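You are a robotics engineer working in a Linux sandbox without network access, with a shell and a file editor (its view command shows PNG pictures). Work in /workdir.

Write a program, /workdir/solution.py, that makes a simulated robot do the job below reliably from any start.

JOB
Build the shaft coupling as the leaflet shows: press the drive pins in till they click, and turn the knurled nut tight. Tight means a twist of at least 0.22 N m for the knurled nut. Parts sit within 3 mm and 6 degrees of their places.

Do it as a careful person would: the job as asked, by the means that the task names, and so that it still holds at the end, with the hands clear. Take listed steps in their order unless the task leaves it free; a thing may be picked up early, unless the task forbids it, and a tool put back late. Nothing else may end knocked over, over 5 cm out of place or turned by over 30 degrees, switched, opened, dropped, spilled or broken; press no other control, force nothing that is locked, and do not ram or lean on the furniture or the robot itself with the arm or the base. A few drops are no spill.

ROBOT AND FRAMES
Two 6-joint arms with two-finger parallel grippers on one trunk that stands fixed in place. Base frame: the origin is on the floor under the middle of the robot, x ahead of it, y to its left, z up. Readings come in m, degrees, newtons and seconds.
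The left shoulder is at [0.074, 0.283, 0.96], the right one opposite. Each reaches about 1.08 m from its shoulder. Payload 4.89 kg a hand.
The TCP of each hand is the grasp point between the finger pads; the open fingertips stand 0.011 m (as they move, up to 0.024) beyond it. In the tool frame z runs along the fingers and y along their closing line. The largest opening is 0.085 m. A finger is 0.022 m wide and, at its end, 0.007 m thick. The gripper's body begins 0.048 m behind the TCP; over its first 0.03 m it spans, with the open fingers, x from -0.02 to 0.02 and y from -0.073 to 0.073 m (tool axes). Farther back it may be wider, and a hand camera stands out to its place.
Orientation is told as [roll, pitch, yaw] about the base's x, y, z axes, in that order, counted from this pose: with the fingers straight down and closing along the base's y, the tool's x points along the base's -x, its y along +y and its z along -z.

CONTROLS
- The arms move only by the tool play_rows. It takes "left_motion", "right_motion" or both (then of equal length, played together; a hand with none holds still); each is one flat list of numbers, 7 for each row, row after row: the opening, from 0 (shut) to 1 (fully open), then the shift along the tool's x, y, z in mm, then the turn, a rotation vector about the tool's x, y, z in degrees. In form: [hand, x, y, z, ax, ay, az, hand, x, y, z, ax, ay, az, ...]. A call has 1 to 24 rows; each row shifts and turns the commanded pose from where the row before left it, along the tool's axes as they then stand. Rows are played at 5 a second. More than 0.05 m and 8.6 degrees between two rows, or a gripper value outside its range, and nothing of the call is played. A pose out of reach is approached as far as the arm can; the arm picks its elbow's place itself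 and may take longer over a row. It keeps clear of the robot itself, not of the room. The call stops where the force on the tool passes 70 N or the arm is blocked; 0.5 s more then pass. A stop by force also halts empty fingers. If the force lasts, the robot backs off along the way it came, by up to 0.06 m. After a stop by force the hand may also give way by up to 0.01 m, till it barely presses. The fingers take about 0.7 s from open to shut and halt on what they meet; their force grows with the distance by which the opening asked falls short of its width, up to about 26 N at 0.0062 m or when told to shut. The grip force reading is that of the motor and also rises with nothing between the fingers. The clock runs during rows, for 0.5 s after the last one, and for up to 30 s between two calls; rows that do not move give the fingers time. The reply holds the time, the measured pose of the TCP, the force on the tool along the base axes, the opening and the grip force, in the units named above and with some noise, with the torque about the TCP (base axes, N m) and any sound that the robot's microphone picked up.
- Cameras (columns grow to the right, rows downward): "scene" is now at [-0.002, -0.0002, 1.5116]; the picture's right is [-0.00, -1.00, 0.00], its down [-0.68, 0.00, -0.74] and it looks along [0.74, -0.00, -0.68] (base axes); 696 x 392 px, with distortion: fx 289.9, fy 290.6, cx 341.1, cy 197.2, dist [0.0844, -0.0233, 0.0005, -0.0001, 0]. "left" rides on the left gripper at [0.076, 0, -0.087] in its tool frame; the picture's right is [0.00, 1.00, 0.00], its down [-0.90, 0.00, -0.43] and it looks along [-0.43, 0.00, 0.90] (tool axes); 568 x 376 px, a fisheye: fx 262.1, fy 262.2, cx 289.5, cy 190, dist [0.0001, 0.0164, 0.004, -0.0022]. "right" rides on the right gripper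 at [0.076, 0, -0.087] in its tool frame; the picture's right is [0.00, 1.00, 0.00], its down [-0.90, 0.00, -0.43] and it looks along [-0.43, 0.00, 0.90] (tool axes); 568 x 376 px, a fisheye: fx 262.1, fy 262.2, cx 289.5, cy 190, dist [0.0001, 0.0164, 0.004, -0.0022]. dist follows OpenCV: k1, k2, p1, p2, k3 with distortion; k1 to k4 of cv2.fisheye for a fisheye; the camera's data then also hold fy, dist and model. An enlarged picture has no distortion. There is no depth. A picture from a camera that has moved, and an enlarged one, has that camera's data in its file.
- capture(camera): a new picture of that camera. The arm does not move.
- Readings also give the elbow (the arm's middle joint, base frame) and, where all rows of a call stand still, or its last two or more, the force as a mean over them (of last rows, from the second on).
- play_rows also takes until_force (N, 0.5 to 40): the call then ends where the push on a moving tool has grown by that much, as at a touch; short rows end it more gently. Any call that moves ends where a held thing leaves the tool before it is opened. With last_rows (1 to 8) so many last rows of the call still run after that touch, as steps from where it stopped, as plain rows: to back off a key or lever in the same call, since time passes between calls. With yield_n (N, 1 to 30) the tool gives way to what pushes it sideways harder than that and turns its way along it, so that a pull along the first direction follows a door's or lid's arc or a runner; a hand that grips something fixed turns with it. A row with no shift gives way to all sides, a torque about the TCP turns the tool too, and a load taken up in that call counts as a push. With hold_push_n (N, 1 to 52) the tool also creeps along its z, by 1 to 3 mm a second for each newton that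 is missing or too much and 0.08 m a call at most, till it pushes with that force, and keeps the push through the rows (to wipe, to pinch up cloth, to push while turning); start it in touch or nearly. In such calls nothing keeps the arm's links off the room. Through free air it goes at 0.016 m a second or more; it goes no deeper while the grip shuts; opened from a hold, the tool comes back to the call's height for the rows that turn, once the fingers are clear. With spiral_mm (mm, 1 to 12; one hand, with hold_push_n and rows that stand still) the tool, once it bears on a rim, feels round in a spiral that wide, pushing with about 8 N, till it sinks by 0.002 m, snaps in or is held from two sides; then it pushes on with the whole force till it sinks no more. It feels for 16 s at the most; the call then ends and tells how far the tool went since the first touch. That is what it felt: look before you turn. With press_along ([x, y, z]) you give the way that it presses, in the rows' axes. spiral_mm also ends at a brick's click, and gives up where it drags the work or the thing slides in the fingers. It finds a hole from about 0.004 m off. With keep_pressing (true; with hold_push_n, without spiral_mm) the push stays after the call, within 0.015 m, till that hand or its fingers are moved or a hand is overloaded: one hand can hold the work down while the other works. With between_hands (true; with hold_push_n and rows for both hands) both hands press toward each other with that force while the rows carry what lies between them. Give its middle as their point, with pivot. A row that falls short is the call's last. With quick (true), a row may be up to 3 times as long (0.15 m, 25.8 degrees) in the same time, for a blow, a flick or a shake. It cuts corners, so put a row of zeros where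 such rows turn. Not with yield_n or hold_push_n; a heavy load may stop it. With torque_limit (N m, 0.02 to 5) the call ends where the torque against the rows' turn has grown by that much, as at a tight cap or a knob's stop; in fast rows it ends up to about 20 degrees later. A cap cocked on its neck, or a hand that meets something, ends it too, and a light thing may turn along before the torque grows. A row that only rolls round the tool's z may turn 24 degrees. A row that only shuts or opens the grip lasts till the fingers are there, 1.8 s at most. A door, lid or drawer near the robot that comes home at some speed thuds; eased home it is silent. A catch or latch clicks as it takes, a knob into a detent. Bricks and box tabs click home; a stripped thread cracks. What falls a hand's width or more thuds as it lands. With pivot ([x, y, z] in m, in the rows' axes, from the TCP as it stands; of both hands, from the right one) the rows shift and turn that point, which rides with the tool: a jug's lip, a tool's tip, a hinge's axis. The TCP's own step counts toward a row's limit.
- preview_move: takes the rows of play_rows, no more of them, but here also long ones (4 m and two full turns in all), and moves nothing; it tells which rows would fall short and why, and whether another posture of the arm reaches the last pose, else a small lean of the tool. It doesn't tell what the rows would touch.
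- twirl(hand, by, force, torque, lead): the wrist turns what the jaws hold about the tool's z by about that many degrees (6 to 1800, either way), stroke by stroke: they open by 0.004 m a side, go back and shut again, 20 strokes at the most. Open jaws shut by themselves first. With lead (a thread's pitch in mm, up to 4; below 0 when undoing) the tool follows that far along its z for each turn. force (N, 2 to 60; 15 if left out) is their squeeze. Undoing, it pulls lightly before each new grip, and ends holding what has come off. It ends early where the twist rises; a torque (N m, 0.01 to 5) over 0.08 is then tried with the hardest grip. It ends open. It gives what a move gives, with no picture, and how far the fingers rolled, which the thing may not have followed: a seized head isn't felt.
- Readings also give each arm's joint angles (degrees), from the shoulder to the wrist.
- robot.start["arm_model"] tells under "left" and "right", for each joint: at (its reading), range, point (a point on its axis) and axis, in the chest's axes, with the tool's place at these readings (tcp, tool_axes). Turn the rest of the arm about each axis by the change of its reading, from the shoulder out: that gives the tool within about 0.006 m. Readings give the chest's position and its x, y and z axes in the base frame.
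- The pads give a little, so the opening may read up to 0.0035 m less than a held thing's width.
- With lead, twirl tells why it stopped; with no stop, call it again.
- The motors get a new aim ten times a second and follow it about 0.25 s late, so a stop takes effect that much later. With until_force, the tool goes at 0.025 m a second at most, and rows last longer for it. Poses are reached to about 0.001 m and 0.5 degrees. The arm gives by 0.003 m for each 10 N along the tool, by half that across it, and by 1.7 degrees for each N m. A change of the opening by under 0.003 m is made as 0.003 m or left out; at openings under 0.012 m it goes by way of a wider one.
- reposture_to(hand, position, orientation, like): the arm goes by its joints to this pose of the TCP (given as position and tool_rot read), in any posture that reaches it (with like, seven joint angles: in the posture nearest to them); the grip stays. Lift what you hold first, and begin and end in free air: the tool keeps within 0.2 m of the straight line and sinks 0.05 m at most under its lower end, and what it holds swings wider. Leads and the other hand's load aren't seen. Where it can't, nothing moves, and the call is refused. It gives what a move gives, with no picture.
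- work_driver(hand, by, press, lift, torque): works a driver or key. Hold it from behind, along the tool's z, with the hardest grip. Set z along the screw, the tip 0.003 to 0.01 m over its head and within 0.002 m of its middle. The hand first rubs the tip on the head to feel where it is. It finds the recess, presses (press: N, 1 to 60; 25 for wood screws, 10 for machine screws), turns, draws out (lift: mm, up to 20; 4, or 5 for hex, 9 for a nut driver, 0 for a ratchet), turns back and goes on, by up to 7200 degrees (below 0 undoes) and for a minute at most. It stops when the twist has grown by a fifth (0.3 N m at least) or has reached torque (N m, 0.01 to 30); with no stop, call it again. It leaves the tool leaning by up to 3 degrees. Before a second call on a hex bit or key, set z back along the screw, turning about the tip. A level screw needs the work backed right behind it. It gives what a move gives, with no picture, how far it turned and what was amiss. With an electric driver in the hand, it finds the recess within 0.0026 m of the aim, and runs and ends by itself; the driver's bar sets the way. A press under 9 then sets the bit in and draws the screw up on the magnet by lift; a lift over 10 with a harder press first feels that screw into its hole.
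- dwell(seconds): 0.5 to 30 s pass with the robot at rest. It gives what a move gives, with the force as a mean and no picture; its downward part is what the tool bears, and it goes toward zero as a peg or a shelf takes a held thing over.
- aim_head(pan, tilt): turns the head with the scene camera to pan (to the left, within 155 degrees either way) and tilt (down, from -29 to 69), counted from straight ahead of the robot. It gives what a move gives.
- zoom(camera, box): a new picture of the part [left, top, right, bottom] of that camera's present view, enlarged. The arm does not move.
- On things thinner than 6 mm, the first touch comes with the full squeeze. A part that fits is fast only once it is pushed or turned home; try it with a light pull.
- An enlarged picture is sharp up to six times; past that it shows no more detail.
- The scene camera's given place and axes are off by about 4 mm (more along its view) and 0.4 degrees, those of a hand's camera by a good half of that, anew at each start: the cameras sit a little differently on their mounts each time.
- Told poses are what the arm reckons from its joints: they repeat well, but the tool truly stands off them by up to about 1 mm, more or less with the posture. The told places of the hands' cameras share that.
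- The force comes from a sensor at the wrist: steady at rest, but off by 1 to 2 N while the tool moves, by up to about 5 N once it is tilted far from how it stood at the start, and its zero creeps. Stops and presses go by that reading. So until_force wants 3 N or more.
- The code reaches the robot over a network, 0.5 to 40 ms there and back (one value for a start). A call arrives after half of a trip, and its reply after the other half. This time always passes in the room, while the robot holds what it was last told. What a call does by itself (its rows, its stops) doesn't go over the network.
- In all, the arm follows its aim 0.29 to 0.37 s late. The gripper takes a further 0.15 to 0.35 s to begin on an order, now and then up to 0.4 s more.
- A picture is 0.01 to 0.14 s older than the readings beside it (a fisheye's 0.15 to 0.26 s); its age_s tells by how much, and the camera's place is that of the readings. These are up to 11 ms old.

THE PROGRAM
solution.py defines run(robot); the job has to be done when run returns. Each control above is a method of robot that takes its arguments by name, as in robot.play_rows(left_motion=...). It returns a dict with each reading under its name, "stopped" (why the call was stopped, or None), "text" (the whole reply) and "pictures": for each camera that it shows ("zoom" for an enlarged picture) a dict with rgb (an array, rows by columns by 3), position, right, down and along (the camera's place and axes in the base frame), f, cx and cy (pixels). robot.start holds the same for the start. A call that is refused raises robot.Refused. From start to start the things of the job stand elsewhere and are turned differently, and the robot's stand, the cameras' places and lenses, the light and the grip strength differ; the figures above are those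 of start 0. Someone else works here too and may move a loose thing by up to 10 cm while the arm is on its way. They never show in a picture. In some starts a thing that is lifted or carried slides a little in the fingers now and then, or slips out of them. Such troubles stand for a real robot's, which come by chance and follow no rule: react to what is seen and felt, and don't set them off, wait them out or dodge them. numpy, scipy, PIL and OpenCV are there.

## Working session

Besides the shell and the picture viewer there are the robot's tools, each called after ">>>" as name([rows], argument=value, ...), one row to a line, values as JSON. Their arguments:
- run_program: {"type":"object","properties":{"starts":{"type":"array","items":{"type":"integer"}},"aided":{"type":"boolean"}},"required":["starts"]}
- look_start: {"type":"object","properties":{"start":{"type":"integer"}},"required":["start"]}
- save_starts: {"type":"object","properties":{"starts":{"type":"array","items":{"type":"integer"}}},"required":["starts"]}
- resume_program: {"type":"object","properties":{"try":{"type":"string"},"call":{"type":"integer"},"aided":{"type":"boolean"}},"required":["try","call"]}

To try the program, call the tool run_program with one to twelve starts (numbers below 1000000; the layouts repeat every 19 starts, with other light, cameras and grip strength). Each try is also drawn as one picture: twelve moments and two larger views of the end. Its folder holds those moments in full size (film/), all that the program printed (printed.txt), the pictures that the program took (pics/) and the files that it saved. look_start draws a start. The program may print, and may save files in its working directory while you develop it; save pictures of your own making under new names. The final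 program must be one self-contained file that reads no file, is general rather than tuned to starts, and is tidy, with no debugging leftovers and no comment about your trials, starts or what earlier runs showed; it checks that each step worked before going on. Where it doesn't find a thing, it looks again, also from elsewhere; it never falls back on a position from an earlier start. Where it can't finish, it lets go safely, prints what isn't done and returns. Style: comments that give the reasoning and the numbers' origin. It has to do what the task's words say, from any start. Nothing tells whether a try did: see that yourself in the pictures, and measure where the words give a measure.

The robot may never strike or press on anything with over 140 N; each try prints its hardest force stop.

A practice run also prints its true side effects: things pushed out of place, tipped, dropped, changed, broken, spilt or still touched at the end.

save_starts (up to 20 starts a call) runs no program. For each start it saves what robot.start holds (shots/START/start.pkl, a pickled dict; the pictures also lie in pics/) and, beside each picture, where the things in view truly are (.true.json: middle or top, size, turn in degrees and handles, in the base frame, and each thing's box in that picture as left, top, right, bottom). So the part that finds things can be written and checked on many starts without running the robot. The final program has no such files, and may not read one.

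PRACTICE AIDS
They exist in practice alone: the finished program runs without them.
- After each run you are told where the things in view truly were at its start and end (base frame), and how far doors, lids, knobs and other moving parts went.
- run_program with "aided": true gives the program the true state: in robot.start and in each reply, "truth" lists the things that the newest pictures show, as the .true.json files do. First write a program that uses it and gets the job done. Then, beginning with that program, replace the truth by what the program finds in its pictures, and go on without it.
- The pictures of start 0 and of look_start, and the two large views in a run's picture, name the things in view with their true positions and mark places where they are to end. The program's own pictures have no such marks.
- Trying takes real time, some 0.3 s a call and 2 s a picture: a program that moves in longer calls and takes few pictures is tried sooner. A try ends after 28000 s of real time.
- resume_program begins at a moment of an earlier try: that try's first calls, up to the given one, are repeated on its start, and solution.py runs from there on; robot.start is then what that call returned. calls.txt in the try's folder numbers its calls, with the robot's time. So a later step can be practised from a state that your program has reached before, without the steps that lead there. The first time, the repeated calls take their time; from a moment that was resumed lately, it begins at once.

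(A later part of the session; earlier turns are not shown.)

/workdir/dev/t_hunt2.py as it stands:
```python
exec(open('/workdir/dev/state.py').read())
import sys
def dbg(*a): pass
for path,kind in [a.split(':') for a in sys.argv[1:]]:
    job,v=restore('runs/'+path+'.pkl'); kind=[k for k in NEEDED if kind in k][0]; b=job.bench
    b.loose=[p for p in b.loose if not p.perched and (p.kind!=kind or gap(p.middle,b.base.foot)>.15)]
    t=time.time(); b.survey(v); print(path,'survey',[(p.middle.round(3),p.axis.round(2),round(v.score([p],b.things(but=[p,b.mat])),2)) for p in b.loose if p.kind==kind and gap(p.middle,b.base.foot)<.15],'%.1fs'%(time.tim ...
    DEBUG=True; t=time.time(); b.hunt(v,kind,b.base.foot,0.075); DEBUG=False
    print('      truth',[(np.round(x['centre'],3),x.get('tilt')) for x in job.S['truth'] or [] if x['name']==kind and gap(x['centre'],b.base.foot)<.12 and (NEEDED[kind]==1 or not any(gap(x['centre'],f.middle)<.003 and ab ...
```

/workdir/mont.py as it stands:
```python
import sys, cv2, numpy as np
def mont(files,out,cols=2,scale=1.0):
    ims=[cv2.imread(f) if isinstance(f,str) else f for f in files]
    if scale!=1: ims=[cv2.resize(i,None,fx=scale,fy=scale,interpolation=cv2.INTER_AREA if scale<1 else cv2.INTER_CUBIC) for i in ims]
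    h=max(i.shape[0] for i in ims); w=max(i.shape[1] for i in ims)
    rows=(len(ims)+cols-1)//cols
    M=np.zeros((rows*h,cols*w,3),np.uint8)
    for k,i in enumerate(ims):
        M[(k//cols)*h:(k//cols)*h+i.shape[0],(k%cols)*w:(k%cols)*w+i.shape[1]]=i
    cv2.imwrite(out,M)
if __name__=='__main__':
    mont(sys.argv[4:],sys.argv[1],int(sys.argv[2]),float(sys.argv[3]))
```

>>> run_program(starts=[213,216,217,218,220,221,222,224], aided=true)

```text
start 213: the program ran to its end; ended at 1762 s after 859 calls; force stops 0; side effects: none; picture: runs/023_start213/film.png
truly, at the start (base frame, m): rubber bush middle [0.926, 0.232, 0.751], turned 95.0 degrees; rubber bush middle [0.638, -0.046, 0.751], turned 137.0 degrees; rubber bush middle [0.618, 0.191, 0.751], turned 121.0 degrees; rubber bush middle [0.907, 0.138, 0.751], turned 137.0 degrees; rubber bush middle [0.822, 0.359, 0.751], turned -73.0 degrees; rubber bush middle [0.644, 0.371, 0.751], turned 136.0 degrees; spacer ring middle [0.659, -0.188, 0.745], turned -171.0 degrees; hub flange middle [0.862, -0.267, 0.758], turned 161.0 degrees; collared bush middle [0.827, -0.123, 0.759], turned -178.0 degrees; thick washer middle [0.643, -0.343, 0.744], turned 14.0 degrees; drive pin middle [0.878, 0.397, 0.76], turned -12.0 degrees; drive pin middle [0.708, 0.22, 0.76], turned 59.0 degrees; drive pin middle [0.939, 0.067, 0.76], turned 156.0 degrees; drive pin middle [0.931, -0.113, 0.76], turned 147.0 degrees; drive pin middle [0.95, 0.024, 0.76], turned -33.0 degrees; drive pin middle [0.731, 0.292, 0.76], turned 8.0 degrees
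truly, at the end (base frame, m): rubber bush middle [0.742, -0.022, 0.777], turned 74.0 degrees; rubber bush middle [0.818, -0.022, 0.777], turned 67.0 degrees; rubber bush middle [0.78, -0.044, 0.777], turned 174.0 degrees; rubber bush middle [0.78, 0.044, 0.777], turned 112.0 degrees; rubber bush middle [0.818, 0.022, 0.777], turned -87.0 degrees; rubber bush middle [0.742, 0.022, 0.777], turned 108.0 degrees; spacer ring middle [0.78, 0.0, 0.767], turned -159.0 degrees; hub flange middle [0.78, 0.0, 0.79], turned -150.0 degrees; collared bush middle [0.78, 0.0, 0.797], turned 165.0 degrees; thick washer middle [0.78, 0.0, 0.82], turned 44.0 degrees; drive pin middle [0.742, 0.022, 0.77], turned -28.0 degrees; drive pin middle [0.818, 0.022, 0.77], turned -16.0 degrees; drive pin middle [0.78, 0.044, 0.77], turned 156.0 degrees; drive pin middle [0.742, -0.022, 0.77], turned 164.0 degrees; drive pin middle [0.818, -0.022, 0.77], turned 131.0 degrees; drive pin middle [0.78, -0.044, 0.77], turned -38.0 degrees
The coupling is built, and its nut has been turned to 0.33 N m.

start 216: the program ran to its end; ended at 1126 s after 558 calls; force stops 0; side effects: none; picture: runs/023_start216/film.png
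truly, at the start (base frame, m): rubber bush middle [0.592, 0.111, 0.751], turned -92.0 degrees; rubber bush middle [0.648, 0.063, 0.751], turned -56.0 degrees; rubber bush middle [0.702, 0.089, 0.751], turned 11.0 degrees; rubber bush middle [0.707, 0.163, 0.751], turned 75.0 degrees; rubber bush middle [0.958, -0.051, 0.751], turned 142.0 degrees; rubber bush middle [0.84, 0.359, 0.751], turned 11.0 degrees; spacer ring middle [0.614, -0.147, 0.745], turned 114.0 degrees; hub flange middle [0.891, -0.237, 0.758], turned -166.0 degrees; collared bush middle [0.661, -0.212, 0.759], turned 18.0 degrees; thick washer middle [0.644, -0.469, 0.744], turned -6.0 degrees; drive pin middle [0.829, 0.097, 0.76], turned -53.0 degrees; drive pin middle [0.747, 0.294, 0.76], turned -91.0 degrees; drive pin middle [0.62, 0.244, 0.76], turned 165.0 degrees; drive pin middle [0.914, 0.155, 0.76], turned 60.0 degrees; drive pin middle [0.744, 0.092, 0.76], turned -122.0 degrees; drive pin middle [0.956, 0.238, 0.76], turned -81.0 degrees
truly, at the end (base frame, m): rubber bush middle [0.818, -0.028, 0.777], turned -16.0 degrees; rubber bush middle [0.819, -0.072, 0.777], turned 81.0 degrees; rubber bush middle [0.742, -0.072, 0.777], turned 13.0 degrees; rubber bush middle [0.78, -0.006, 0.777], turned -3.0 degrees; rubber bush middle [0.78, -0.094, 0.777], turned 164.0 degrees; rubber bush middle [0.742, -0.028, 0.777], turned -16.0 degrees; spacer ring middle [0.78, -0.05, 0.767], turned 131.0 degrees; hub flange middle [0.78, -0.05, 0.79], turned -149.0 degrees; collared bush middle [0.78, -0.05, 0.797], turned 33.0 degrees; thick washer middle [0.78, -0.05, 0.82], turned 22.0 degrees; drive pin middle [0.78, -0.094, 0.77], turned -38.0 degrees; drive pin middle [0.78, -0.006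, 0.77], turned -151.0 degrees; drive pin middle [0.742, -0.072, 0.77], turned 89.0 degrees; drive pin middle [0.818, -0.028, 0.77], turned 45.0 degrees; drive pin middle [0.818, -0.072, 0.77], turned 163.0 degrees; drive pin middle [0.742, -0.028, 0.77], turned -96.0 degrees
The coupling is built, and its nut has been turned to 0.33 N m.

start 217: the program ran to its end; ended at 1371 s after 661 calls; force stops 0; side effects: none; picture: runs/023_start217/film.png
truly, at the start (base frame, m): rubber bush middle [0.664, 0.319, 0.751], turned -45.0 degrees; rubber bush middle [0.647, 0.368, 0.751], turned 134.0 degrees; rubber bush middle [0.637, 0.155, 0.751], turned 89.0 degrees; rubber bush middle [0.712, 0.31, 0.751], turned 100.0 degrees; rubber bush middle [0.748, 0.518, 0.751], turned 83.0 degrees; rubber bush middle [0.67, 0.429, 0.751], turned -22.0 degrees; spacer ring middle [0.639, 0.001, 0.745], turned 92.0 degrees; hub flange middle [0.843, -0.177, 0.758], turned -86.0 degrees; collared bush middle [0.675, -0.273, 0.759], turned 39.0 degrees; thick washer middle [0.818, -0.057, 0.744], turned -62.0 degrees; drive pin middle [0.693, 0.263, 0.76], turned 135.0 degrees; drive pin middle [0.738, 0.184, 0.764], turned 167.0 degrees; drive pin middle [0.952, 0.357, 0.76], turned -66.0 degrees; drive pin middle [0.892, 0.226, 0.76], turned -97.0 degrees; drive pin middle [0.609, 0.24, 0.76], turned 21.0 degrees; drive pin middle [0.624, 0.064, 0.76], turned 111.0 degrees
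truly, at the end (base frame, m): rubber bush middle [0.818, 0.122, 0.777], turned -143.0 degrees; rubber bush middle [0.78, 0.056, 0.777], turned 128.0 degrees; rubber bush middle [0.742, 0.122, 0.777], turned 59.0 degrees; rubber bush middle [0.818, 0.078, 0.777], turned 42.0 degrees; rubber bush middle [0.742, 0.078, 0.777], turned 36.0 degrees; rubber bush middle [0.78, 0.144, 0.777], turned -34.0 degrees; spacer ring middle [0.78, 0.1, 0.767], turned 70.0 degrees; hub flange middle [0.78, 0.1, 0.79], turned -90.0 degrees; collared bush middle [0.78, 0.1, 0.797], turned -45.0 degrees; thick washer middle [0.781, 0.1, 0.82], turned -43.0 degrees; drive pin middle [0.742, 0.122, 0.77], turned 119.0 degrees; drive pin middle [0.742, 0.078, 0.77], turned 106.0 degrees; drive pin middle [0.818, 0.078, 0.77], turned -82.0 degrees; drive pin middle [0.78, 0.144, 0.77], turned -112.0 degrees; drive pin middle [0.78, 0.056, 0.77], turned -24.0 degrees; drive pin middle [0.818, 0.122, 0.77], turned 129.0 degrees
The coupling is built, and its nut has been turned to 0.33 N m.

start 218: the program ran to its end; ended at 1376 s after 662 calls; force stops 0; side effects: none; picture: runs/023_start218/film.png
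truly, at the start (base frame, m): rubber bush middle [0.646, 0.357, 0.751], turned -166.0 degrees; rubber bush middle [0.788, 0.131, 0.751], turned -137.0 degrees; rubber bush middle [0.693, 0.133, 0.751], turned 138.0 degrees; rubber bush middle [0.798, 0.426, 0.751], turned 113.0 degrees; rubber bush middle [0.705, 0.339, 0.751], turned -5.0 degrees; rubber bush middle [0.737, 0.296, 0.751], turned 142.0 degrees; spacer ring middle [0.672, -0.159, 0.745], turned 134.0 degrees; hub flange middle [0.706, -0.422, 0.758], turned 79.0 degrees; collared bush middle [0.638, 0.037, 0.759], turned -141.0 degrees; thick washer middle [0.811, -0.212, 0.744], turned -10.0 degrees; drive pin middle [0.888, 0.122, 0.76], turned -55.0 degrees; drive pin middle [0.721, 0.221, 0.76], turned 77.0 degrees; drive pin middle [0.939, 0.246, 0.76], turned 133.0 degrees; drive pin middle [0.838, 0.129, 0.76], turned -106.0 degrees; drive pin middle [0.927, 0.035, 0.76], turned 167.0 degrees; drive pin middle [0.753, 0.185, 0.76], turned -73.0 degrees
truly, at the end (base frame, m): rubber bush middle [0.78, -0.045, 0.777], turned 133.0 degrees; rubber bush middle [0.818, -0.023, 0.777], turned -146.0 degrees; rubber bush middle [0.742, -0.023, 0.777], turned 112.0 degrees; rubber bush middle [0.742, 0.021, 0.777], turned 81.0 degrees; rubber bush middle [0.78, 0.043, 0.777], turned -68.0 degrees; rubber bush middle [0.818, 0.021, 0.777], turned -157.0 degrees; spacer ring middle [0.78, 0.0, 0.767], turned 166.0 degrees; hub flange middle [0.78, -0.001, 0.79], turned 90.0 degrees; collared bush middle [0.78, 0.0, 0.797], turned -134.0 degrees; thick washer middle [0.78, 0.0, 0.82], turned 4.0 degrees; drive pin middle [0.742, -0.022, 0.77], turned -61.0 degrees; drive pin middle [0.78, -0.044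, 0.77], turned 32.0 degrees; drive pin middle [0.742, 0.022, 0.77], turned 118.0 degrees; drive pin middle [0.818, 0.022, 0.77], turned -61.0 degrees; drive pin middle [0.78, 0.044, 0.77], turned 167.0 degrees; drive pin middle [0.818, -0.022, 0.77], turned -88.0 degrees
The coupling is built, and its nut has been turned to 0.33 N m.

start 220: the program ran to its end; ended at 968 s after 447 calls; force stops 0; side effects: cp pin on the floor; picture: runs/023_start220/film.png
truly, at the start (base frame, m): rubber bush middle [0.645, 0.161, 0.751], turned 48.0 degrees; rubber bush middle [0.846, 0.251, 0.751], turned -111.0 degrees; rubber bush middle [1.024, 0.353, 0.751], turned -8.0 degrees; rubber bush middle [0.976, 0.332, 0.751], turned -54.0 degrees; rubber bush middle [0.685, 0.094, 0.751], turned 101.0 degrees; rubber bush middle [0.692, 0.396, 0.751], turned -178.0 degrees; spacer ring middle [0.786, -0.043, 0.745], turned -22.0 degrees; hub flange middle [0.927, -0.118, 0.758], turned -22.0 degrees; collared bush middle [0.999, 0.111, 0.759], turned -114.0 degrees; thick washer middle [0.664, -0.151, 0.744], turned -11.0 degrees; drive pin middle [0.746, 0.376, 0.76], turned 108.0 degrees; drive pin middle [0.723, 0.239, 0.76], turned -8.0 degrees; drive pin middle [0.688, 0.168, 0.76], turned 128.0 degrees; drive pin middle [0.782, 0.282, 0.76], turned -6.0 degrees; drive pin middle [0.704, 0.326, 0.76], turned -38.0 degrees; drive pin middle [0.919, 0.516, 0.76], turned -68.0 degrees
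truly, at the end (base frame, m): rubber bush middle [0.645, 0.161, 0.751], turned 48.0 degrees; rubber bush middle [0.846, 0.251, 0.751], turned -111.0 degrees; rubber bush middle [1.024, 0.353, 0.751], turned -8.0 degrees; rubber bush middle [0.976, 0.332, 0.751], turned -54.0 degrees; rubber bush middle [0.685, 0.094, 0.751], turned 101.0 degrees; rubber bush middle [0.692, 0.396, 0.751], turned -178.0 degrees; spacer ring middle [0.786, -0.043, 0.745], turned -22.0 degrees; hub flange middle [0.927, -0.118, 0.758], turned -22.0 degrees; collared bush middle [0.999, 0.111, 0.759], turned -114.0 degrees; thick washer middle [0.664, -0.151, 0.744], turned -11.0 degrees; drive pin middle [0.83, 0.056, 0.77], turned 64.0 degrees; drive pin middle [0.575, 0.136, 0.008], turned 166.0 degrees; drive pin middle [0.792, 0.078, 0.77], turned 158.0 degrees; drive pin middle [0.868, 0.078, 0.77], turned 9.0 degrees; drive pin middle [0.83, 0.144, 0.77], turned -53.0 degrees; drive pin middle [0.792, 0.122, 0.77], turned -83.0 degrees
Stopped: Unfinished('no drive pin is to be seen where a hand can take it')
Not done: 1 x drive pin, 6 x rubber bush, 1 x spacer ring, 1 x hub flange, 1 x collared bush, 1 x thick washer, 1 x knurled nut

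start 221: the program ran to its end; ended at 1038 s after 492 calls; force stops 0; side effects: none; picture: runs/023_start221/film.png
truly, at the start (base frame, m): rubber bush middle [0.664, 0.245, 0.751], turned 91.0 degrees; rubber bush middle [0.814, 0.249, 0.751], turned -179.0 degrees; rubber bush middle [0.946, 0.088, 0.751], turned -76.0 degrees; rubber bush middle [0.958, 0.205, 0.751], turned 29.0 degrees; rubber bush middle [0.781, 0.457, 0.751], turned 155.0 degrees; rubber bush middle [0.963, 0.442, 0.751], turned -82.0 degrees; spacer ring middle [0.691, 0.165, 0.745], turned -15.0 degrees; hub flange middle [0.883, -0.096, 0.758], turned -130.0 degrees; collared bush middle [0.793, -0.304, 0.759], turned 138.0 degrees; thick washer middle [0.884, -0.308, 0.744], turned -161.0 degrees; drive pin middle [0.723, 0.41, 0.76], turned 105.0 degrees; drive pin middle [0.951, 0.248, 0.76], turned -128.0 degrees; drive pin middle [0.79, 0.335, 0.76], turned -170.0 degrees; drive pin middle [0.99, 0.163, 0.76], turned -62.0 degrees; drive pin middle [0.824, 0.502, 0.76], turned -76.0 degrees; drive pin middle [0.694, 0.093, 0.747], turned -112.0 degrees
truly, at the end (base frame, m): rubber bush middle [0.868, 0.078, 0.777], turned 41.0 degrees; rubber bush middle [0.792, 0.122, 0.777], turned 159.0 degrees; rubber bush middle [0.83, 0.144, 0.777], turned -77.0 degrees; rubber bush middle [0.792, 0.078, 0.777], turned 13.0 degrees; rubber bush middle [0.83, 0.056, 0.777], turned 93.0 degrees; rubber bush middle [0.868, 0.122, 0.777], turned -35.0 degrees; spacer ring middle [0.83, 0.1, 0.767], turned -15.0 degrees; hub flange middle [0.83, 0.1, 0.79], turned -150.0 degrees; collared bush middle [0.83, 0.1, 0.797], turned -71.0 degrees; thick washer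 middle [0.83, 0.101, 0.82], turned -154.0 degrees; drive pin middle [0.868, 0.122, 0.77], turned 89.0 degrees; drive pin middle [0.868, 0.078, 0.77], turned 128.0 degrees; drive pin middle [0.83, 0.144, 0.77], turned -140.0 degrees; drive pin middle [0.792, 0.122, 0.77], turned -62.0 degrees; drive pin middle [0.792, 0.078, 0.77], turned -77.0 degrees; drive pin middle [0.83, 0.056, 0.77], turned -86.0 degrees
The coupling is built, and its nut has been turned to 0.33 N m.

start 222: the program ran to its end; ended at 661 s after 273 calls; force stops 0; side effects: none; picture: runs/023_start222/film.png
truly, at the start (base frame, m): rubber bush middle [0.64, 0.165, 0.751], turned -60.0 degrees; rubber bush middle [0.688, 0.115, 0.751], turned -146.0 degrees; rubber bush middle [0.945, 0.261, 0.751], turned 87.0 degrees; rubber bush middle [0.912, -0.058, 0.751], turned -58.0 degrees; rubber bush middle [0.937, -0.002, 0.751], turned -106.0 degrees; rubber bush middle [0.607, 0.252, 0.751], turned 110.0 degrees; spacer ring middle [0.635, -0.096, 0.745], turned -41.0 degrees; hub flange middle [0.708, -0.272, 0.758], turned 140.0 degrees; collared bush middle [0.853, -0.238, 0.759], turned 74.0 degrees; thick washer middle [0.759, -0.514, 0.744], turned 62.0 degrees; drive pin middle [0.747, 0.162, 0.76], turned 78.0 degrees; drive pin middle [0.866, 0.092, 0.76], turned 154.0 degrees; drive pin middle [0.703, 0.158, 0.76], turned 62.0 degrees; drive pin middle [0.679, 0.343, 0.76], turned -136.0 degrees; drive pin middle [0.687, 0.248, 0.76], turned -120.0 degrees; drive pin middle [0.621, 0.011, 0.76], turned 118.0 degrees
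truly, at the end (base frame, m): rubber bush middle [0.64, 0.165, 0.751], turned -60.0 degrees; rubber bush middle [0.688, 0.115, 0.751], turned -146.0 degrees; rubber bush middle [0.945, 0.261, 0.751], turned 87.0 degrees; rubber bush middle [0.912, -0.058, 0.751], turned -58.0 degrees; rubber bush middle [0.937, -0.002, 0.751], turned -106.0 degrees; rubber bush middle [0.607, 0.252, 0.751], turned 110.0 degrees; spacer ring middle [0.635, -0.096, 0.745], turned -41.0 degrees; hub flange middle [0.708, -0.272, 0.758], turned 140.0 degrees; collared bush middle [0.853, -0.238, 0.759], turned 74.0 degrees; thick washer middle [0.759, -0.514, 0.744], turned 62.0 degrees; drive pin middle [0.731, -0.111, 0.77], turned -1.0 degrees; drive pin middle [0.767, -0.136, 0.77], turned 165.0 degrees; drive pin middle [0.811, -0.074, 0.77], turned 43.0 degrees; drive pin middle [0.735, -0.067, 0.77], turned -155.0 degrees; drive pin middle [0.775, -0.049, 0.77], turned -170.0 degrees; drive pin middle [0.868, -0.086, 0.752], turned 180.0 degrees
Stopped: Unfinished('a drive pin would not go in')
Not done: 1 x drive pin, 6 x rubber bush, 1 x spacer ring, 1 x hub flange, 1 x collared bush, 1 x thick washer, 1 x knurled nut

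start 224: the program ran to its end; ended at 1024 s after 469 calls; force stops 0; side effects: none; picture: runs/023_start224/film.png
truly, at the start (base frame, m): rubber bush middle [0.677, 0.11, 0.751], turned 140.0 degrees; rubber bush middle [0.699, 0.171, 0.751], turned 19.0 degrees; rubber bush middle [0.802, 0.234, 0.751], turned 4.0 degrees; rubber bush middle [0.953, 0.113, 0.751], turned -143.0 degrees; rubber bush middle [1.083, 0.21, 0.751], turned 157.0 degrees; rubber bush middle [1.042, 0.155, 0.751], turned 87.0 degrees; spacer ring middle [0.733, -0.313, 0.745], turned 104.0 degrees; hub flange middle [0.885, -0.362, 0.758], turned 127.0 degrees; collared bush middle [0.956, -0.112, 0.759], turned 76.0 degrees; thick washer middle [0.754, -0.429, 0.744], turned 66.0 degrees; drive pin middle [0.753, 0.23, 0.76], turned 139.0 degrees; drive pin middle [0.785, 0.147, 0.76], turned 65.0 degrees; drive pin middle [0.806, -0.14, 0.748], turned -9.0 degrees; drive pin middle [0.798, 0.304, 0.76], turned -88.0 degrees; drive pin middle [0.834, 0.358, 0.76], turned -89.0 degrees; drive pin middle [0.714, 0.419, 0.76], turned 55.0 degrees
truly, at the end (base frame, m): rubber bush middle [0.868, -0.022, 0.777], turned 141.0 degrees; rubber bush middle [0.83, -0.044, 0.777], turned 47.0 degrees; rubber bush middle [0.868, 0.022, 0.777], turned -10.0 degrees; rubber bush middle [0.792, -0.022, 0.777], turned -111.0 degrees; rubber bush middle [0.83, 0.044, 0.777], turned 113.0 degrees; rubber bush middle [0.792, 0.022, 0.777], turned 110.0 degrees; spacer ring middle [0.83, 0.0, 0.767], turned 148.0 degrees; hub flange middle [0.83, 0.0, 0.79], turned 150.0 degrees; collared bush middle [0.83, 0.0, 0.797], turned 93.0 degrees; thick washer middle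 [0.83, 0.0, 0.82], turned 101.0 degrees; drive pin middle [0.868, 0.022, 0.77], turned 63.0 degrees; drive pin middle [0.868, -0.022, 0.77], turned 141.0 degrees; drive pin middle [0.792, 0.022, 0.77], turned 101.0 degrees; drive pin middle [0.83, -0.044, 0.77], turned -118.0 degrees; drive pin middle [0.792, -0.022, 0.77], turned -171.0 degrees; drive pin middle [0.83, 0.044, 0.77], turned 10.0 degrees
The coupling is built, and its nut has been turned to 0.33 N m.
```

```bash
cd /workdir; python3 dev/summary.py 23 > tmp/s23.txt; grep -c INJECT runs/023_*/log.txt; awk '/^#####/{p=($2 ~ /start(220|222)$/)} p' tmp/s23.txt | cut -c1-150 | head -90
```

```text
runs/023_start213/log.txt:6
runs/023_start216/log.txt:3
runs/023_start217/log.txt:6
runs/023_start218/log.txt:6
runs/023_start220/log.txt:1
runs/023_start221/log.txt:3
runs/023_start222/log.txt:1
runs/023_start224/log.txt:2
##### 023_start220 layout 11  Stopped: Unfinished('no drive pin is to be seen where a hand can take it') | Not done: 1 x drive pin, 6 x rubber bush, 1
   [116 210s] == drive pin left tilt 0 cost 0.4 [0.724 0.238 0.
     [124 223s] INJECT drive pin [-0.107 0.139 0.065]
     [125 224s] LOST at [0.759 0.209 0.849]
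     [126 226s] * play_rows ['heard: thud'] []
     [142 246s] find [2, 6, 1, 1, 1, 1, 1] [('drive pin',  ([0.79 , 0.081, 0.777]),  ([-0.12, 0.18, 0.98]))] strange []
     [142 246s] TAMP
     [162 278s] inspect 0.35 [ 0. 0.1 -2.3]
     [162 278s] find [2, 6, 1, 1, 1, 1, 1] [('drive pin',  ([0.791, 0.08 , 0.772]),  ([-0.09, 0.22, 0.97]))] strange []
   [162 278s] == drive pin left tilt 0 cost 0.7 [0.791 0.08  0.
     [164 287s] not there
     [178 309s] find [2, 6, 1, 1, 1, 1, 1] [('drive pin',  ([0.791, 0.08 , 0.772]),  ([-0.09, 0.2 , 0.98]))] strange []
   [178 309s] == drive pin left tilt 0 cost 0.7 [0.791 0.08  0.
     [180 318s] not there
     [194 340s] find [2, 6, 1, 1, 1, 1, 1] [('drive pin',  ([0.791, 0.081, 0.772]),  ([-0.09, 0.21, 0.97]))] strange []
   [194 340s] == drive pin left tilt 0 cost 0.6 [0.791 0.081 0.
     [196 349s] not there
     [210 371s] find [1, 6, 1, 1, 1, 1, 1] [] strange []
     [212 381s] find [1, 6, 1, 1, 1, 1, 1] [] strange []
     [215 397s] inspect 0.47 [ 0. 0.1 -2.5]
     [215 397s] find [2, 6, 1, 1, 1, 1, 1] [('drive pin',  ([0.869, 0.124, 0.771]),  ([0.1 , 0.17, 0.98]))] strange []
     [215 397s] TAMP
     [235 430s] inspect 0.40 [ 0.1 -0.1 -0.4]
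     [235 430s] find [1, 6, 1, 1, 1, 1, 1] [] strange []
     [237 440s] find [1, 6, 1, 1, 1, 1, 1] [] strange []
     [240 456s] inspect 0.45 [-0.1 0.1 -2.7]
     [240 456s] find [2, 6, 1, 1, 1, 1, 1] [('drive pin',  ([0.869, 0.124, 0.771]),  ([0.1 , 0.18, 0.98]))] strange []
   [240 456s] == drive pin left tilt 0 cost 0.4 [0.869 0.124 0.
     [242 465s] not there
     [256 488s] find [1, 6, 1, 1, 1, 1, 1] [] strange []
     [258 499s] find [1, 6, 1, 1, 1, 1, 1] [] strange []
     [261 514s] inspect 0.49 [ 0. 0.1 -2.9]
     [261 514s] find [2, 6, 1, 1, 1, 1, 1] [('drive pin',  ([0.869, 0.124, 0.771]),  ([0.11, 0.18, 0.98]))] strange []
   [261 514s] == drive pin left tilt 0 cost 0.4 [0.869 0.124 0.
     [263 524s] not there
     [277 546s] find [1, 6, 1, 1, 1, 1, 1] [] strange []
     [279 558s] find [1, 6, 1, 1, 1, 1, 1] [] strange []
     [282 573s] inspect 0.46 [ 0. 0.1 -2.6]
     [282 573s] find [2, 6, 1, 1, 1, 1, 1] [('drive pin',  ([0.8 , 0.084, 0.779]),  ([0.35, 0.27, 0.9 ]))] strange []
     [282 573s] == drive pin left tilt 0 cost 3.6 [0.8 0.084 0.779] SPOT [0.715 0.265 0.739]
     [284 585s] not there
     [298 606s] inspect 0.38 [-0. 0.1 -3.1]
     [298 606s] find [1, 6, 1, 1, 1, 1, 1] [] strange []
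     [300 618s] find [1, 6, 1, 1, 1, 1, 1] [] strange []
     [303 634s] inspect 0.48 [ 0. 0.1 -2.6]
     [303 634s] find [2, 6, 1, 1, 1, 1, 1] [('drive pin',  ([0.84 , 0.116, 0.78 ]),  ([-0.01, -0.46, 0.89]))] strange []
     [303 634s] == drive pin left tilt 0 cost 6.4 [0.84 0.116 0.78 ] SPOT [0.76 0.28 0.739]
     [305 644s] not there
     [319 665s] inspect 0.40 [ 0.1 -0.1 -0.2]
     [319 665s] find [1, 6, 1, 1, 1, 1, 1] [] strange []
     [321 677s] find [1, 6, 1, 1, 1, 1, 1] [] strange []
     [324 693s] inspect 0.49 [ 0. 0.1 -2.8]
     [324 693s] inspect 0.36 [-0.1 0. -3.6]
     [324 693s] find [2, 6, 1, 1, 1, 1, 1] [('drive pin',  ([0.841, 0.117, 0.781]),  ([ 0.08, -0.07, 0.99]))] strange []
     [324 693s] == drive pin left tilt 60 cost 8.7 [0.841 0.117 0.781] 
     [326 703s] not there
     [340 725s] find [2, 6, 1, 1, 1, 1, 1] [('drive pin',  ([0.865, 0.122, 0.771]),  ([-0.25, 0.03, 0.97]))] strange []
   [340 725s] == drive pin left tilt -20 cost 2.8 [0.865 0.122 
     [342 734s] not there
     [356 756s] find [1, 6, 1, 1, 1, 1, 1] [] strange []
     [358 766s] find [1, 6, 1, 1, 1, 1, 1] [] strange []
     [361 780s] inspect 0.50 [ 0. 0.1 -2.4]
     [361 780s] inspect 0.36 [-0.1 -0. -3.7]
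     [361 780s] find [1, 6, 1, 1, 1, 1, 1] [] strange []
     [365 797s] find [1, 6, 1, 1, 1, 1, 1] [] strange []
     [367 800s] find [1, 6, 1, 1, 1, 1, 1] [] strange []
     [369 804s] find [1, 6, 1, 1, 1, 1, 1] [] strange []
     [371 807s] find [1, 6, 1, 1, 1, 1, 1] [] strange []
     [373 812s] find [1, 6, 1, 1, 1, 1, 1] [] strange []
     [375 815s] find [1, 6, 1, 1, 1, 1, 1] [] strange []
     [379 827s] find [1, 6, 1, 1, 1, 1, 1] [] strange []
     [381 830s] find [1, 6, 1, 1, 1, 1, 1] [] strange []
     [383 834s] find [1, 6, 1, 1, 1, 1, 1] [] strange []
     [385 837s] find [1, 6, 1, 1, 1, 1, 1] [] strange [ ([1.12, 0.29, 0.75])]
   [385 837s] == drive pin left tilt 0 cost 0.4 [0.688 0.168 0.
     [416 880s] find [0, 6, 1, 1, 1, 1, 1] [] strange []
     [418 890s] find [0, 6, 1, 1, 1, 1, 1] [] strange []
     [421 903s] inspect 0.49 [ 0. 0.1 -2.7]
     [421 903s] find [0, 6, 1, 1, 1, 1, 1] [] strange []
     [425 920s] find [0, 6, 1, 1, 1, 1, 1] [] strange []
     [427 923s] find [0, 6, 1, 1, 1, 1, 1] [] strange []
     [429 927s] find [0, 6, 1, 1, 1, 1, 1] [] strange []
     [431 930s] find [0, 6, 1, 1, 1, 1, 1] [] strange []
     [433 935s] find [0, 6, 1, 1, 1, 1, 1] [] strange []
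     [435 938s] find [0, 6, 1, 1, 1, 1, 1] [] strange []
     [439 950s] find [0, 6, 1, 1, 1, 1, 1] [] strange []
     [441 953s] find [0, 6, 1, 1, 1, 1, 1] [] strange []
     [443 957s] find [0, 6, 1, 1, 1, 1, 1] [] strange []
     [445 960s] find [0, 6, 1, 1, 1, 1, 1] [] strange [ ([1.12, 0.29, 0.75])]
     [445 960s] Traceback (most recent call last):
```

```bash
cd /workdir && sed -n '/INJECT/,$p' runs/023_start222/log.txt | sed 's/array//g' | cut -c1-170 | head -50; ls runs/023_start222/v0[12]* | tr '\n' ' ' | sed 's/runs\/023_start222\///g' | cut -c1-1500
```

```text
[144 261s] INJECT drive pin [ 0.038 -0.021  0.061]
[145 263s] LOST at [ 0.819 -0.072  0.82 ]
[150 271s] around [0, 6, 1, 1, 1, 1, 1] [] strange [([ 0.83, -0.1 ,  0.75])]
[160 279s] scene [0, 6, 1, 1, 1, 1, 1] [] strange []
[163 287s] coupling 0.65 [-0.5  -0.02 -0.97] [ 0.    0.   -0.11]
[163 287s] inspect 0.14 [0.  0.  3.9]
[163 287s] find [0, 6, 1, 1, 1, 1, 1] [] strange []
[165 297s] coupling 0.66 [-0.25 -0.53 -0.41] [ 0.    0.   -0.03]
[165 297s] inspect 0.17 [ 0.1  0.1 -1.8]
[165 297s] find [1, 6, 1, 1, 1, 1, 1] [('drive pin', ([ 0.802, -0.05 ,  0.769]), ([-0.46,  0.89, -0.04]))] strange []
[165 297s] == drive pin right tilt -10 cost 8.3 [ 0.802 -0.05   0.769] SPOT [ 0.825 -0.364  0.749]
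[167 312s] sight known 0.52 [ 0.8   -0.052  0.77 ] [-0.5   0.86 -0.09]
[167 312s] seen [-2.1 -1.5  0.7] ('err', ([ 0.8, -0.9,  1. ]))
[171 324s] gripped 0.0167 23.8 [2.5 1.2 2. ] [5.8 4.5 2.2]
[172 325s]    * play_rows stopped in row 3 (right hand): the held thing left the tool; the commanded pose is now the measured one [] []
[172 325s] LOST at [ 0.805 -0.062  0.817]
[177 333s] around [0, 6, 1, 1, 1, 1, 1] [] strange [([ 0.84, -0.09,  0.75]), ([0.71, 0.02, 0.75])]
[187 342s] scene [0, 6, 1, 1, 1, 1, 1] [] strange []
[190 350s] coupling 0.66 [ 0.03  0.13 -0.14] [ 0.  0. -0.]
[190 350s] inspect 0.18 [ 0.2 -0.   1.8]
[190 350s] find [0, 6, 1, 1, 1, 1, 1] [] strange []
[192 360s] coupling 0.66 [0.13 0.   0.08] [0.   0.   0.01]
[192 360s] inspect 0.19 [-0.   0.1 -1.6]
[192 360s] find [1, 6, 1, 1, 1, 1, 1] [('drive pin', ([ 0.801, -0.052,  0.77 ]), ([-0.29,  0.96, -0.05]))] strange []
[192 360s] == drive pin right tilt -10 cost 8.0 [ 0.801 -0.052  0.77 ] SPOT [ 0.825 -0.364  0.749]
[194 376s] sight known 0.51 [ 0.798 -0.053  0.769] [-0.3   0.95 -0.09]
[194 376s] seen [-2.4 -1.  -0.7] ('err', ([ 0.1, -0.6, -0.5]))
[200 389s] gripped 0.0173 23.1 [1.1 1.7 4.8] [ 6.9  5.8 16.4]
[201 390s]    * play_rows stopped in row 3 (right hand): the held thing left the tool; the commanded pose is now the measured one [] []
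[201 390s] LOST at [ 0.801 -0.065  0.812]
[206 398s] around [0, 6, 1, 1, 1, 1, 1] [] strange [([ 0.83, -0.09,  0.75]), ([0.7 , 0.03, 0.75])]
[216 407s] scene [0, 6, 1, 1, 1, 1, 1] [] strange []
[219 416s] coupling 0.66 [-0.08  0.13  0.02] [ 0.    0.   -0.01]
[219 416s] inspect 0.17 [ 0.3 -0.  -0. ]
[219 416s] find [1, 6, 1, 1, 1, 1, 1] [('drive pin', ([ 0.798, -0.054,  0.769]), ([ 0.26,  0.96, -0.1 ]))] strange []
[219 416s] == drive pin right tilt 10 cost 9.8 [ 0.798 -0.054  0.769] SPOT [ 0.825 -0.364  0.749]
[221 432s] sight known 0.59 [ 0.798 -0.054  0.768] [ 0.26  0.96 -0.09]
[221 432s] seen [-0.2 -0.2 -1.1] ('err', ([-0.1, -0.3, -1.2]))
[223 438s] BUMP [ 1.6 -0.3  4.7]
[224 440s] == drive pin right tilt -10 cost 9.9 [ 0.798 -0.054  0.768] SPOT [ 0.825 -0.364  0.749]
[229 457s] sight any 0.52 [ 0.798 -0.074  0.779] [-0.01  0.04  1.  ]
[229 457s] seen [ -0.2 -19.5  11.1] ('err', ([ 3.7, -6.8,  9. ]))
[229 457s] no plan after sight
[229 457s] == drive pin right tilt 10 cost 2.7 [ 0.798 -0.074  0.779] 
[231 469s] sight known 0.40 [ 0.798 -0.075  0.782] [-0.    0.04  1.  ]
[231 469s] sight any 0.48 [ 0.797 -0.074  0.778] [-0.01  0.05  1.  ]
[231 469s] seen [-1.   0.1 -0.7] ('err', ([ 2.6, -6.7,  8.3]))
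[233 490s] BUMP [1.2 1.2 8.9]
[234 492s] == drive pin right tilt 10 cost 3.1 [ 0.797 -0.074  0.778] 
[237 496s] sight known 0.40 [ 0.796 -0.074  0.78 ] [-0.01  0.04  1.  ]
v0100_sight.jpg v0107_held.jpg v0108_over.jpg v0116_inspect.jpg v0118_sight.jpg v0125_held.jpg v0126_over.jpg v0133_inspect.jpg v0138_sight.jpg v0150_around.jpg v0160_scene.jpg v0163_find.jpg v0165_find.jpg v0167_sight.jpg v0177_around.jpg v0187_scene.jpg v0190_find.jpg v0192_find.jpg v0194_sight.jpg v0206_around.jpg v0216_scene.jpg v0219_find.jpg v0221_sight.jpg v0229_sight.jpg v0231_sight.jpg v0237_sight.jpg v0244_sight.jpg v0246_sight.jpg v0252_sight.jpg v0253_around.jpg v0256_sight.jpg v0257_around.jpg v0259_sight.jpg v0260_around.jpg v0262_sight.jpg 
```

```bash
cd /workdir && sed -n '/^\[237 /,$p' runs/023_start222/log.txt | sed 's/array//g' | cut -c1-150 | head -36; d=runs/023_start222; python3 mont.py tmp/m.png 3 0.85 $d/v0163* $d/v0167* $d/v0221* $d/v0229* $d/v0252* $d/v0262*
```

```text
[237 496s] sight known 0.40 [ 0.796 -0.074  0.78 ] [-0.01  0.04  1.  ]
[237 496s] sight any 0.42 [ 0.796 -0.074  0.779] [-0.    0.03  1.  ]
[237 496s] seen [-1.1 -0.1  1.1] ('err', ([ 1.5, -6.8,  9.4]))
[239 510s] BUMP [ 0.9 -0.2 12.3]
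[240 512s] == drive pin right tilt -10 cost 3.4 [ 0.796 -0.074  0.779] 
[244 520s] sight any 0.62 [ 0.776 -0.093  0.768] [ 0.28  0.95 -0.11]
[244 520s] seen [-19.4 -19.2 -11.7] ('err', ([ 1.1, -1. , -2.3]))
[244 520s] no plan after sight
[244 520s] == drive pin right tilt 0 cost 5.6 [ 0.776 -0.093  0.768] SPOT [ 0.825 -0.364  0.749]
[246 547s] sight known 0.50 [ 0.776 -0.092  0.769] [ 0.27  0.96 -0.08]
[246 547s] seen [0.1 0.8 1.8] ('err', ([ 1.2, -0.3, -0.5]))
[248 555s] BUMP [-4.1  2.6 48. ]
[249 556s] == drive pin right tilt 0 cost 5.1 [ 0.776 -0.092  0.769] SPOT [ 0.825 -0.364  0.749]
[252 569s] not there
[253 569s] around [1, 6, 1, 1, 1, 1, 2] [('knurled nut', ([ 0.709, -0.081,  0.76 ]), ([-0.45,  0.89,  0.  ])), ('drive pin', ([ 0.872, -0.089,  0.747]
[253 569s] == drive pin right tilt -30 cost 8.9 [ 0.872 -0.089  0.747] SPOT [ 0.805 -0.365  0.739]
[256 597s] not there
[257 597s] around [1, 6, 1, 1, 1, 1, 5] [('knurled nut', ([ 0.709, -0.081,  0.76 ]), ([-0.45,  0.89,  0.  ])), ('drive pin', ([ 0.737, -0.136,  0.751]
[257 597s] == drive pin right tilt 0 cost 9.5 [ 0.737 -0.136  0.751] SPOT [ 0.825 -0.364  0.749]
[259 623s] not there
[260 623s] around [1, 6, 1, 1, 1, 1, 2] [('knurled nut', ([0.673, 0.014, 0.756]), ([-0.73, -0.69,  0.  ]))] strange [([ 0.82, -0.12,  0.75]), ([0.82, 
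[260 623s] == drive pin right tilt 0 cost 1.7 [ 0.771 -0.133  0.763] 
[262 636s] sight known 0.55 [ 0.768 -0.133  0.764] [0. 0. 1.]
[262 636s] seen [-2.6  0.5  0.1] ('err', ([ 1.2,  3.1, -6.5]))
[266 647s] gripped 0.016 23.8 [-0.1 -0.4  0.1] [-2.5  0.7  0.8]
[266 647s] BAD GRIP
[268 651s] Traceback (most recent call last):
  File "solution.py", line 1977, in run
    task()
    ~~~~^^
  File "solution.py", line 1415, in run
    raise Unfinished(f"a {kind} would not go in")
<run_path>.Unfinished: a drive pin would not go in
```

View /workdir/tmp/m.png

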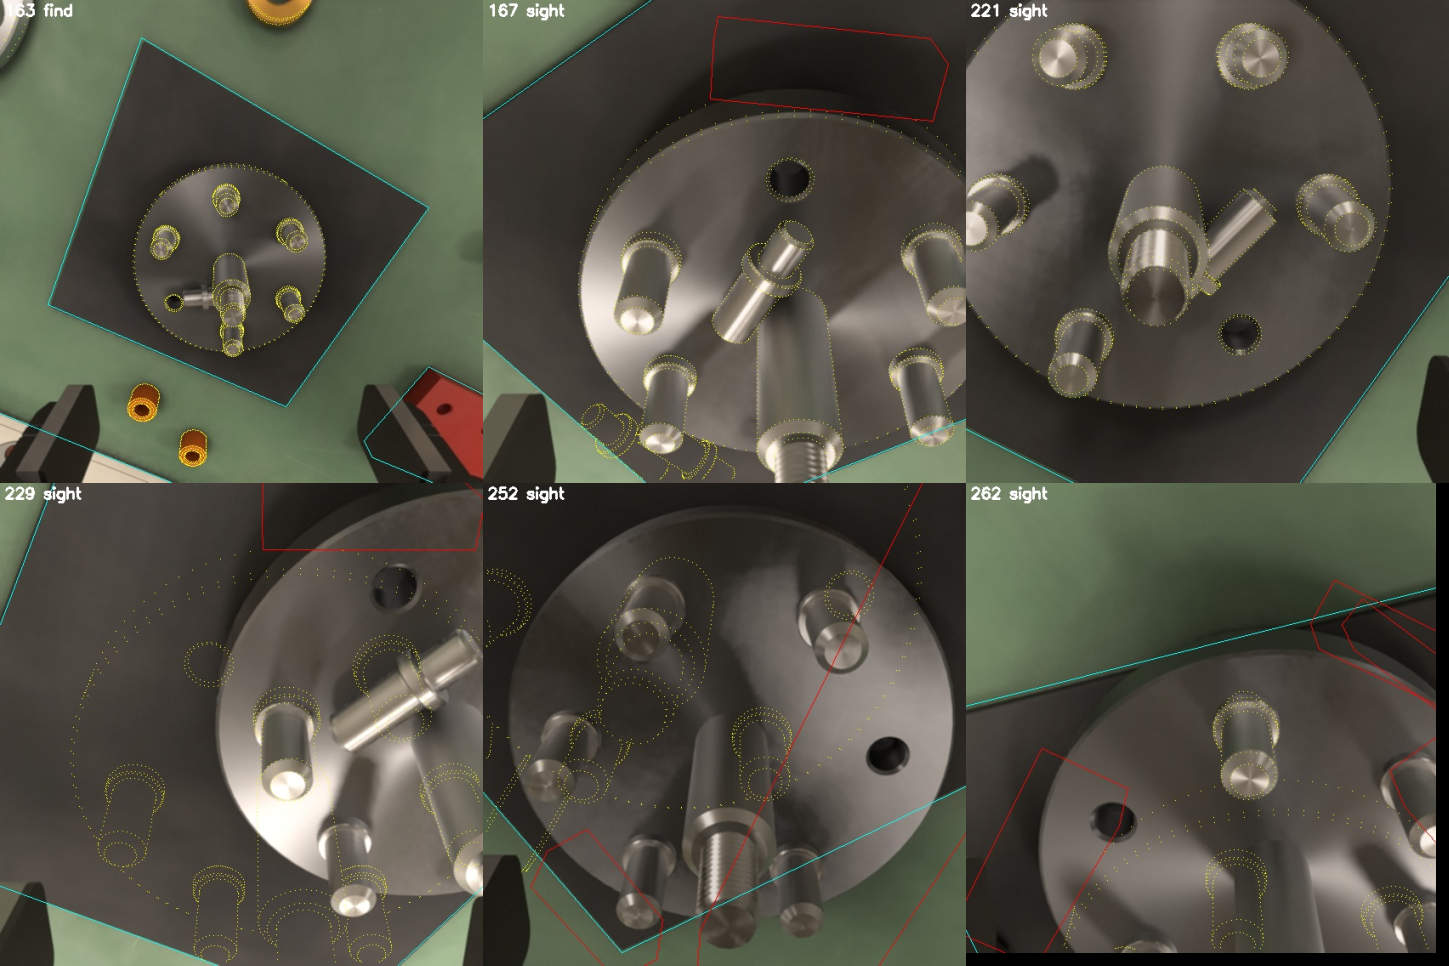

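```bash
cd /workdir && d=runs/023_start222; sed -n '221,232p' $d/calls.txt | cut -c1-260; python3 - <<'E'
import pickle,glob,numpy as np
np.set_printoptions(suppress=True,precision=3,linewidth=200)
for f in sorted(glob.glob('runs/023_start222/s0[12]*.pkl')):
    S=pickle.load(open(f,'rb')); n=int(f.split('/s0')[1][:3])
    if n<160: continue
    P=np.array([t['centre'] for t in S['truth'] if t['name']=='drive pin' and abs(t['centre'][2]-.77)<.0015 and t['tilt']<5])
    r=S['reading']
    print(n,len(P),P.mean(0) if len(P) else '',set(t['name'] for t in S['truth'] if 'base' in t['name'] or 'shaft' in t['name']),np.array(r['right_position']),r['right_tool_rot'],r['right_gripper_width'])
E
```

```text
221 432.2 s zoom
222 434.6 s play_rows
223 437.8 s play_rows
224 439.6 s play_rows
225 452.0 s play_rows
226 453.4 s play_rows
227 455.9 s play_rows
228 456.9 s dwell
229 456.9 s zoom
230 468.9 s play_rows
231 468.9 s zoom
232 487.5 s play_rows
160 5 [ 0.772 -0.046  0.77 ] set() [ 0.42 -0.56  1.  ] [0.4, 0.0, 0.3] 0.0851
163 5 [ 0.772 -0.046  0.77 ] set() [ 0.783 -0.052  0.914] [-0.1, 0.2, 26.9] 0.0851
165 5 [ 0.772 -0.046  0.77 ] set() [ 0.782 -0.05   0.917] [0.0, 0.2, 137.0] 0.0851
167 5 [ 0.772 -0.046  0.77 ] set() [ 0.808 -0.06   0.842] [0.0, -10.3, 147.8] 0.0851
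177 5 [ 0.772 -0.046  0.77 ] set() [ 0.805 -0.062  0.867] [0.4, -10.1, 150.0] 0.0851
187 5 [ 0.772 -0.046  0.77 ] set() [ 0.42  -0.559  0.999] [-0.1, 0.0, 0.2] 0.0851
190 5 [ 0.772 -0.046  0.77 ] set() [ 0.781 -0.052  0.916] [0.3, 0.1, 26.9] 0.0851
192 5 [ 0.772 -0.046  0.77 ] set() [ 0.782 -0.05   0.915] [0.0, 0.0, 137.1] 0.0851
194 5 [ 0.772 -0.046  0.77 ] set() [ 0.806 -0.064  0.843] [0.0, -9.6, 151.6] 0.0851
206 5 [ 0.772 -0.046  0.77 ] set() [ 0.801 -0.065  0.862] [0.7, -10.2, 152.7] 0.0847
216 5 [ 0.772 -0.046  0.77 ] set() [ 0.419 -0.559  1.   ] [0.2, 0.0, -0.1] 0.0847
219 5 [ 0.772 -0.046  0.77 ] set() [ 0.781 -0.051  0.913] [-0.3, -0.1, 27.1] 0.0847
221 5 [ 0.772 -0.046  0.77 ] set() [ 0.797 -0.067  0.842] [-0.1, 10.2, -60.0] 0.0847
229 5 [ 0.747 -0.08   0.77 ] set() [ 0.797 -0.065  0.841] [0.1, -10.3, 119.8] 0.0861
231 5 [ 0.747 -0.08   0.77 ] set() [ 0.797 -0.075  0.853] [0.9, -7.6, 115.7] 0.0851
237 5 [ 0.747 -0.08   0.77 ] set() [ 0.796 -0.073  0.853] [0.2, -6.8, 102.4] 0.0851
244 5 [ 0.747 -0.08   0.77 ] set() [ 0.795 -0.073  0.854] [-0.3, 8.2, -70.2] 0.0851
246 5 [ 0.747 -0.08   0.77 ] set() [ 0.777 -0.094  0.838] [0.2, -0.1, -120.9] 0.0851
252 5 [ 0.764 -0.087  0.77 ] set() [ 0.776 -0.093  0.841] [-0.2, 0.0, -121.0] 0.0851
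253 5 [ 0.764 -0.087  0.77 ] set() [ 0.776 -0.093  0.841] [-0.2, 0.0, -121.0] 0.0851
256 5 [ 0.764 -0.087  0.77 ] set() [ 0.879 -0.103  0.823] [-0.7, -29.7, 100.3] 0.0851
257 5 [ 0.764 -0.087  0.77 ] set() [ 0.879 -0.103  0.823] [-0.7, -29.7, 100.3] 0.0851
259 5 [ 0.764 -0.087  0.77 ] set() [ 0.737 -0.136  0.82 ] [-0.1, 0.1, 59.3] 0.0851
260 5 [ 0.764 -0.087  0.77 ] set() [ 0.737 -0.136  0.82 ] [-0.1, 0.1, 59.3] 0.0851
262 5 [ 0.764 -0.087  0.77 ] set() [ 0.77  -0.133  0.836] [0.0, 0.1, 75.3] 0.0851
```

```bash
cd /workdir && grep -H "find \[.*('drive pin'\|find \[.*('thick\|find \[.*('knurl" runs/023_*/log.txt runs/022_start21[1-57-9]/log.txt | sed -E 's/runs\/(.*)\/log.txt:\[([0-9]+) .*\(.(drive|thick|knurled).*/\1 \2 \3/' | awk '{k=($3=="drive")?"pin":($3=="thick")?"washer":"nut"; printf "%s/s%04d_find:%s\n",$1,$2,k}' > tmp/list.txt; wc -l tmp/list.txt; grep -v "start214" tmp/list.txt | awk '!/start220/ || ++n<=8' | OMP_NUM_THREADS=1 xargs -P 2 -n 4 python3 dev/t_hunt2.py 2>&1 | sed 's/array//g' | grep -v survey | paste - - | cut -c1-200
```

```text
39 tmp/list.txt
   hunt knurled nut 0.44 [ 0.727 -0.049  0.804] [ 0.   -0.83  0.56]	      truth [] 5.7s
   hunt thick washer 0.35 [0.774 0.104 0.826] [-0.02  0.26  0.96]	      truth [] 6.1s
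   hunt drive pin 0.48 [ 0.742 -0.023  0.782] [0.01 0.01 1.  ]	      truth [(([ 0.742, -0.022,  0.78 ]), 1)] 6.9s
   hunt drive pin 0.59 [0.79  0.081 0.777] [-0.12  0.18  0.98]	      truth [] 7.5s
   hunt drive pin 0.62 [0.791 0.08  0.772] [-0.09  0.22  0.97]	      truth [] 7.1s
   hunt drive pin 0.62 [0.791 0.08  0.772] [-0.09  0.2   0.98]	      truth [] 7.5s
   hunt drive pin 0.60 [0.791 0.081 0.772] [-0.09  0.21  0.97]	      truth [] 7.7s
   hunt drive pin 0.51 [0.869 0.124 0.771] [0.1  0.17 0.98]	      truth [] 7.8s
   hunt drive pin 0.49 [0.869 0.124 0.771] [0.1  0.18 0.98]	      truth [] 7.5s
   hunt drive pin 0.56 [0.869 0.124 0.771] [0.11 0.18 0.98]	      truth [] 7.5s
   hunt drive pin 0.53 [0.869 0.124 0.771] [0.1  0.19 0.98]	      truth [] 7.4s
   hunt drive pin 0.41 [ 0.802 -0.05   0.769] [-0.47  0.88 -0.04]	      truth [(([ 0.799, -0.051,  0.769]), 95)] 6.7s
   hunt drive pin 0.34 [ 0.801 -0.052  0.77 ] [-0.29  0.96 -0.05]	      truth [(([ 0.798, -0.052,  0.77 ]), 95)] 7.1s
   hunt drive pin 0.34 [ 0.798 -0.054  0.769] [ 0.26  0.96 -0.1 ]	      truth [(([ 0.798, -0.054,  0.769]), 95)] 7.0s
   hunt drive pin 0.39 [ 0.793 -0.022  0.788] [-0.07 -0.08  0.99]	      truth [(([ 0.793, -0.023,  0.78 ]), 3)] 8.5s
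   hunt drive pin 0.55 [ 0.791 -0.022  0.78 ] [ 0.02 -0.03  1.  ]	      truth [(([ 0.793, -0.023,  0.775]), 3)] 8.6s
      truth [] 8.5s	   hunt knurled nut 0.38 [ 0.807 -0.092  0.778] [-0.99 -0.08 -0.11]
      truth [] 5.8s	   hunt knurled nut 0.49 [ 0.783 -0.129  0.779] [-0.96  0.25 -0.1 ]
      truth [] 5.6s	   hunt knurled nut 0.35 [ 0.823 -0.165  0.804] [ 0.85 -0.    0.53]
      truth [] 5.5s	   hunt knurled nut 0.38 [ 0.764 -0.087  0.802] [-0.7  -0.71 -0.03]
      truth [] 6.2s	   hunt thick washer 0.51 [0.864 0.006 0.792] [-0.17 -0.03  0.98]
      truth [(([0.865, 0.007, 0.792]), 11)] 6.7s	   hunt drive pin 0.60 [0.818 0.123 0.779] [0.   0.02 1.  ]
      truth [(([0.818, 0.122, 0.78 ]), 1)] 6.4s	   hunt drive pin 0.50 [ 0.778 -0.038  0.768] [-0.17  0.98 -0.05]
      truth [(([ 0.778, -0.037,  0.768]), 90)] 8.2s	      truth [(([ 0.774, -0.074,  0.76 ]), 52)] 6.4s
   hunt drive pin 0.34 [ 0.739 -0.069  0.768] [-0.47  0.88 -0.  ]	      truth [(([ 0.74 , -0.068,  0.768]), 89)] 8.0s
   hunt drive pin 0.39 [ 0.741 -0.03   0.781] [-0.01 -0.01  1.  ]	      truth [(([ 0.742, -0.028,  0.78 ]), 0)] 7.5s
```

```bash
cd /workdir && d=runs/023_start220; python3 - <<'E'
import cv2,numpy as np,pickle
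ims=[]
for n in ('0142','0215'):
    a=cv2.imread(f'runs/023_start220/v{n}_find.jpg'); S=pickle.load(open(f'runs/023_start220/s{n}_find.pkl','rb')); b=cv2.imdecode(S['png'],1)[...,::-1]
    for im in (a,b): ims.append(cv2.resize(im[170:430,150:410],(390,390),interpolation=cv2.INTER_CUBIC))
cv2.imwrite('tmp/m.png',np.hstack(ims))
E
```

```text
(no output)
```

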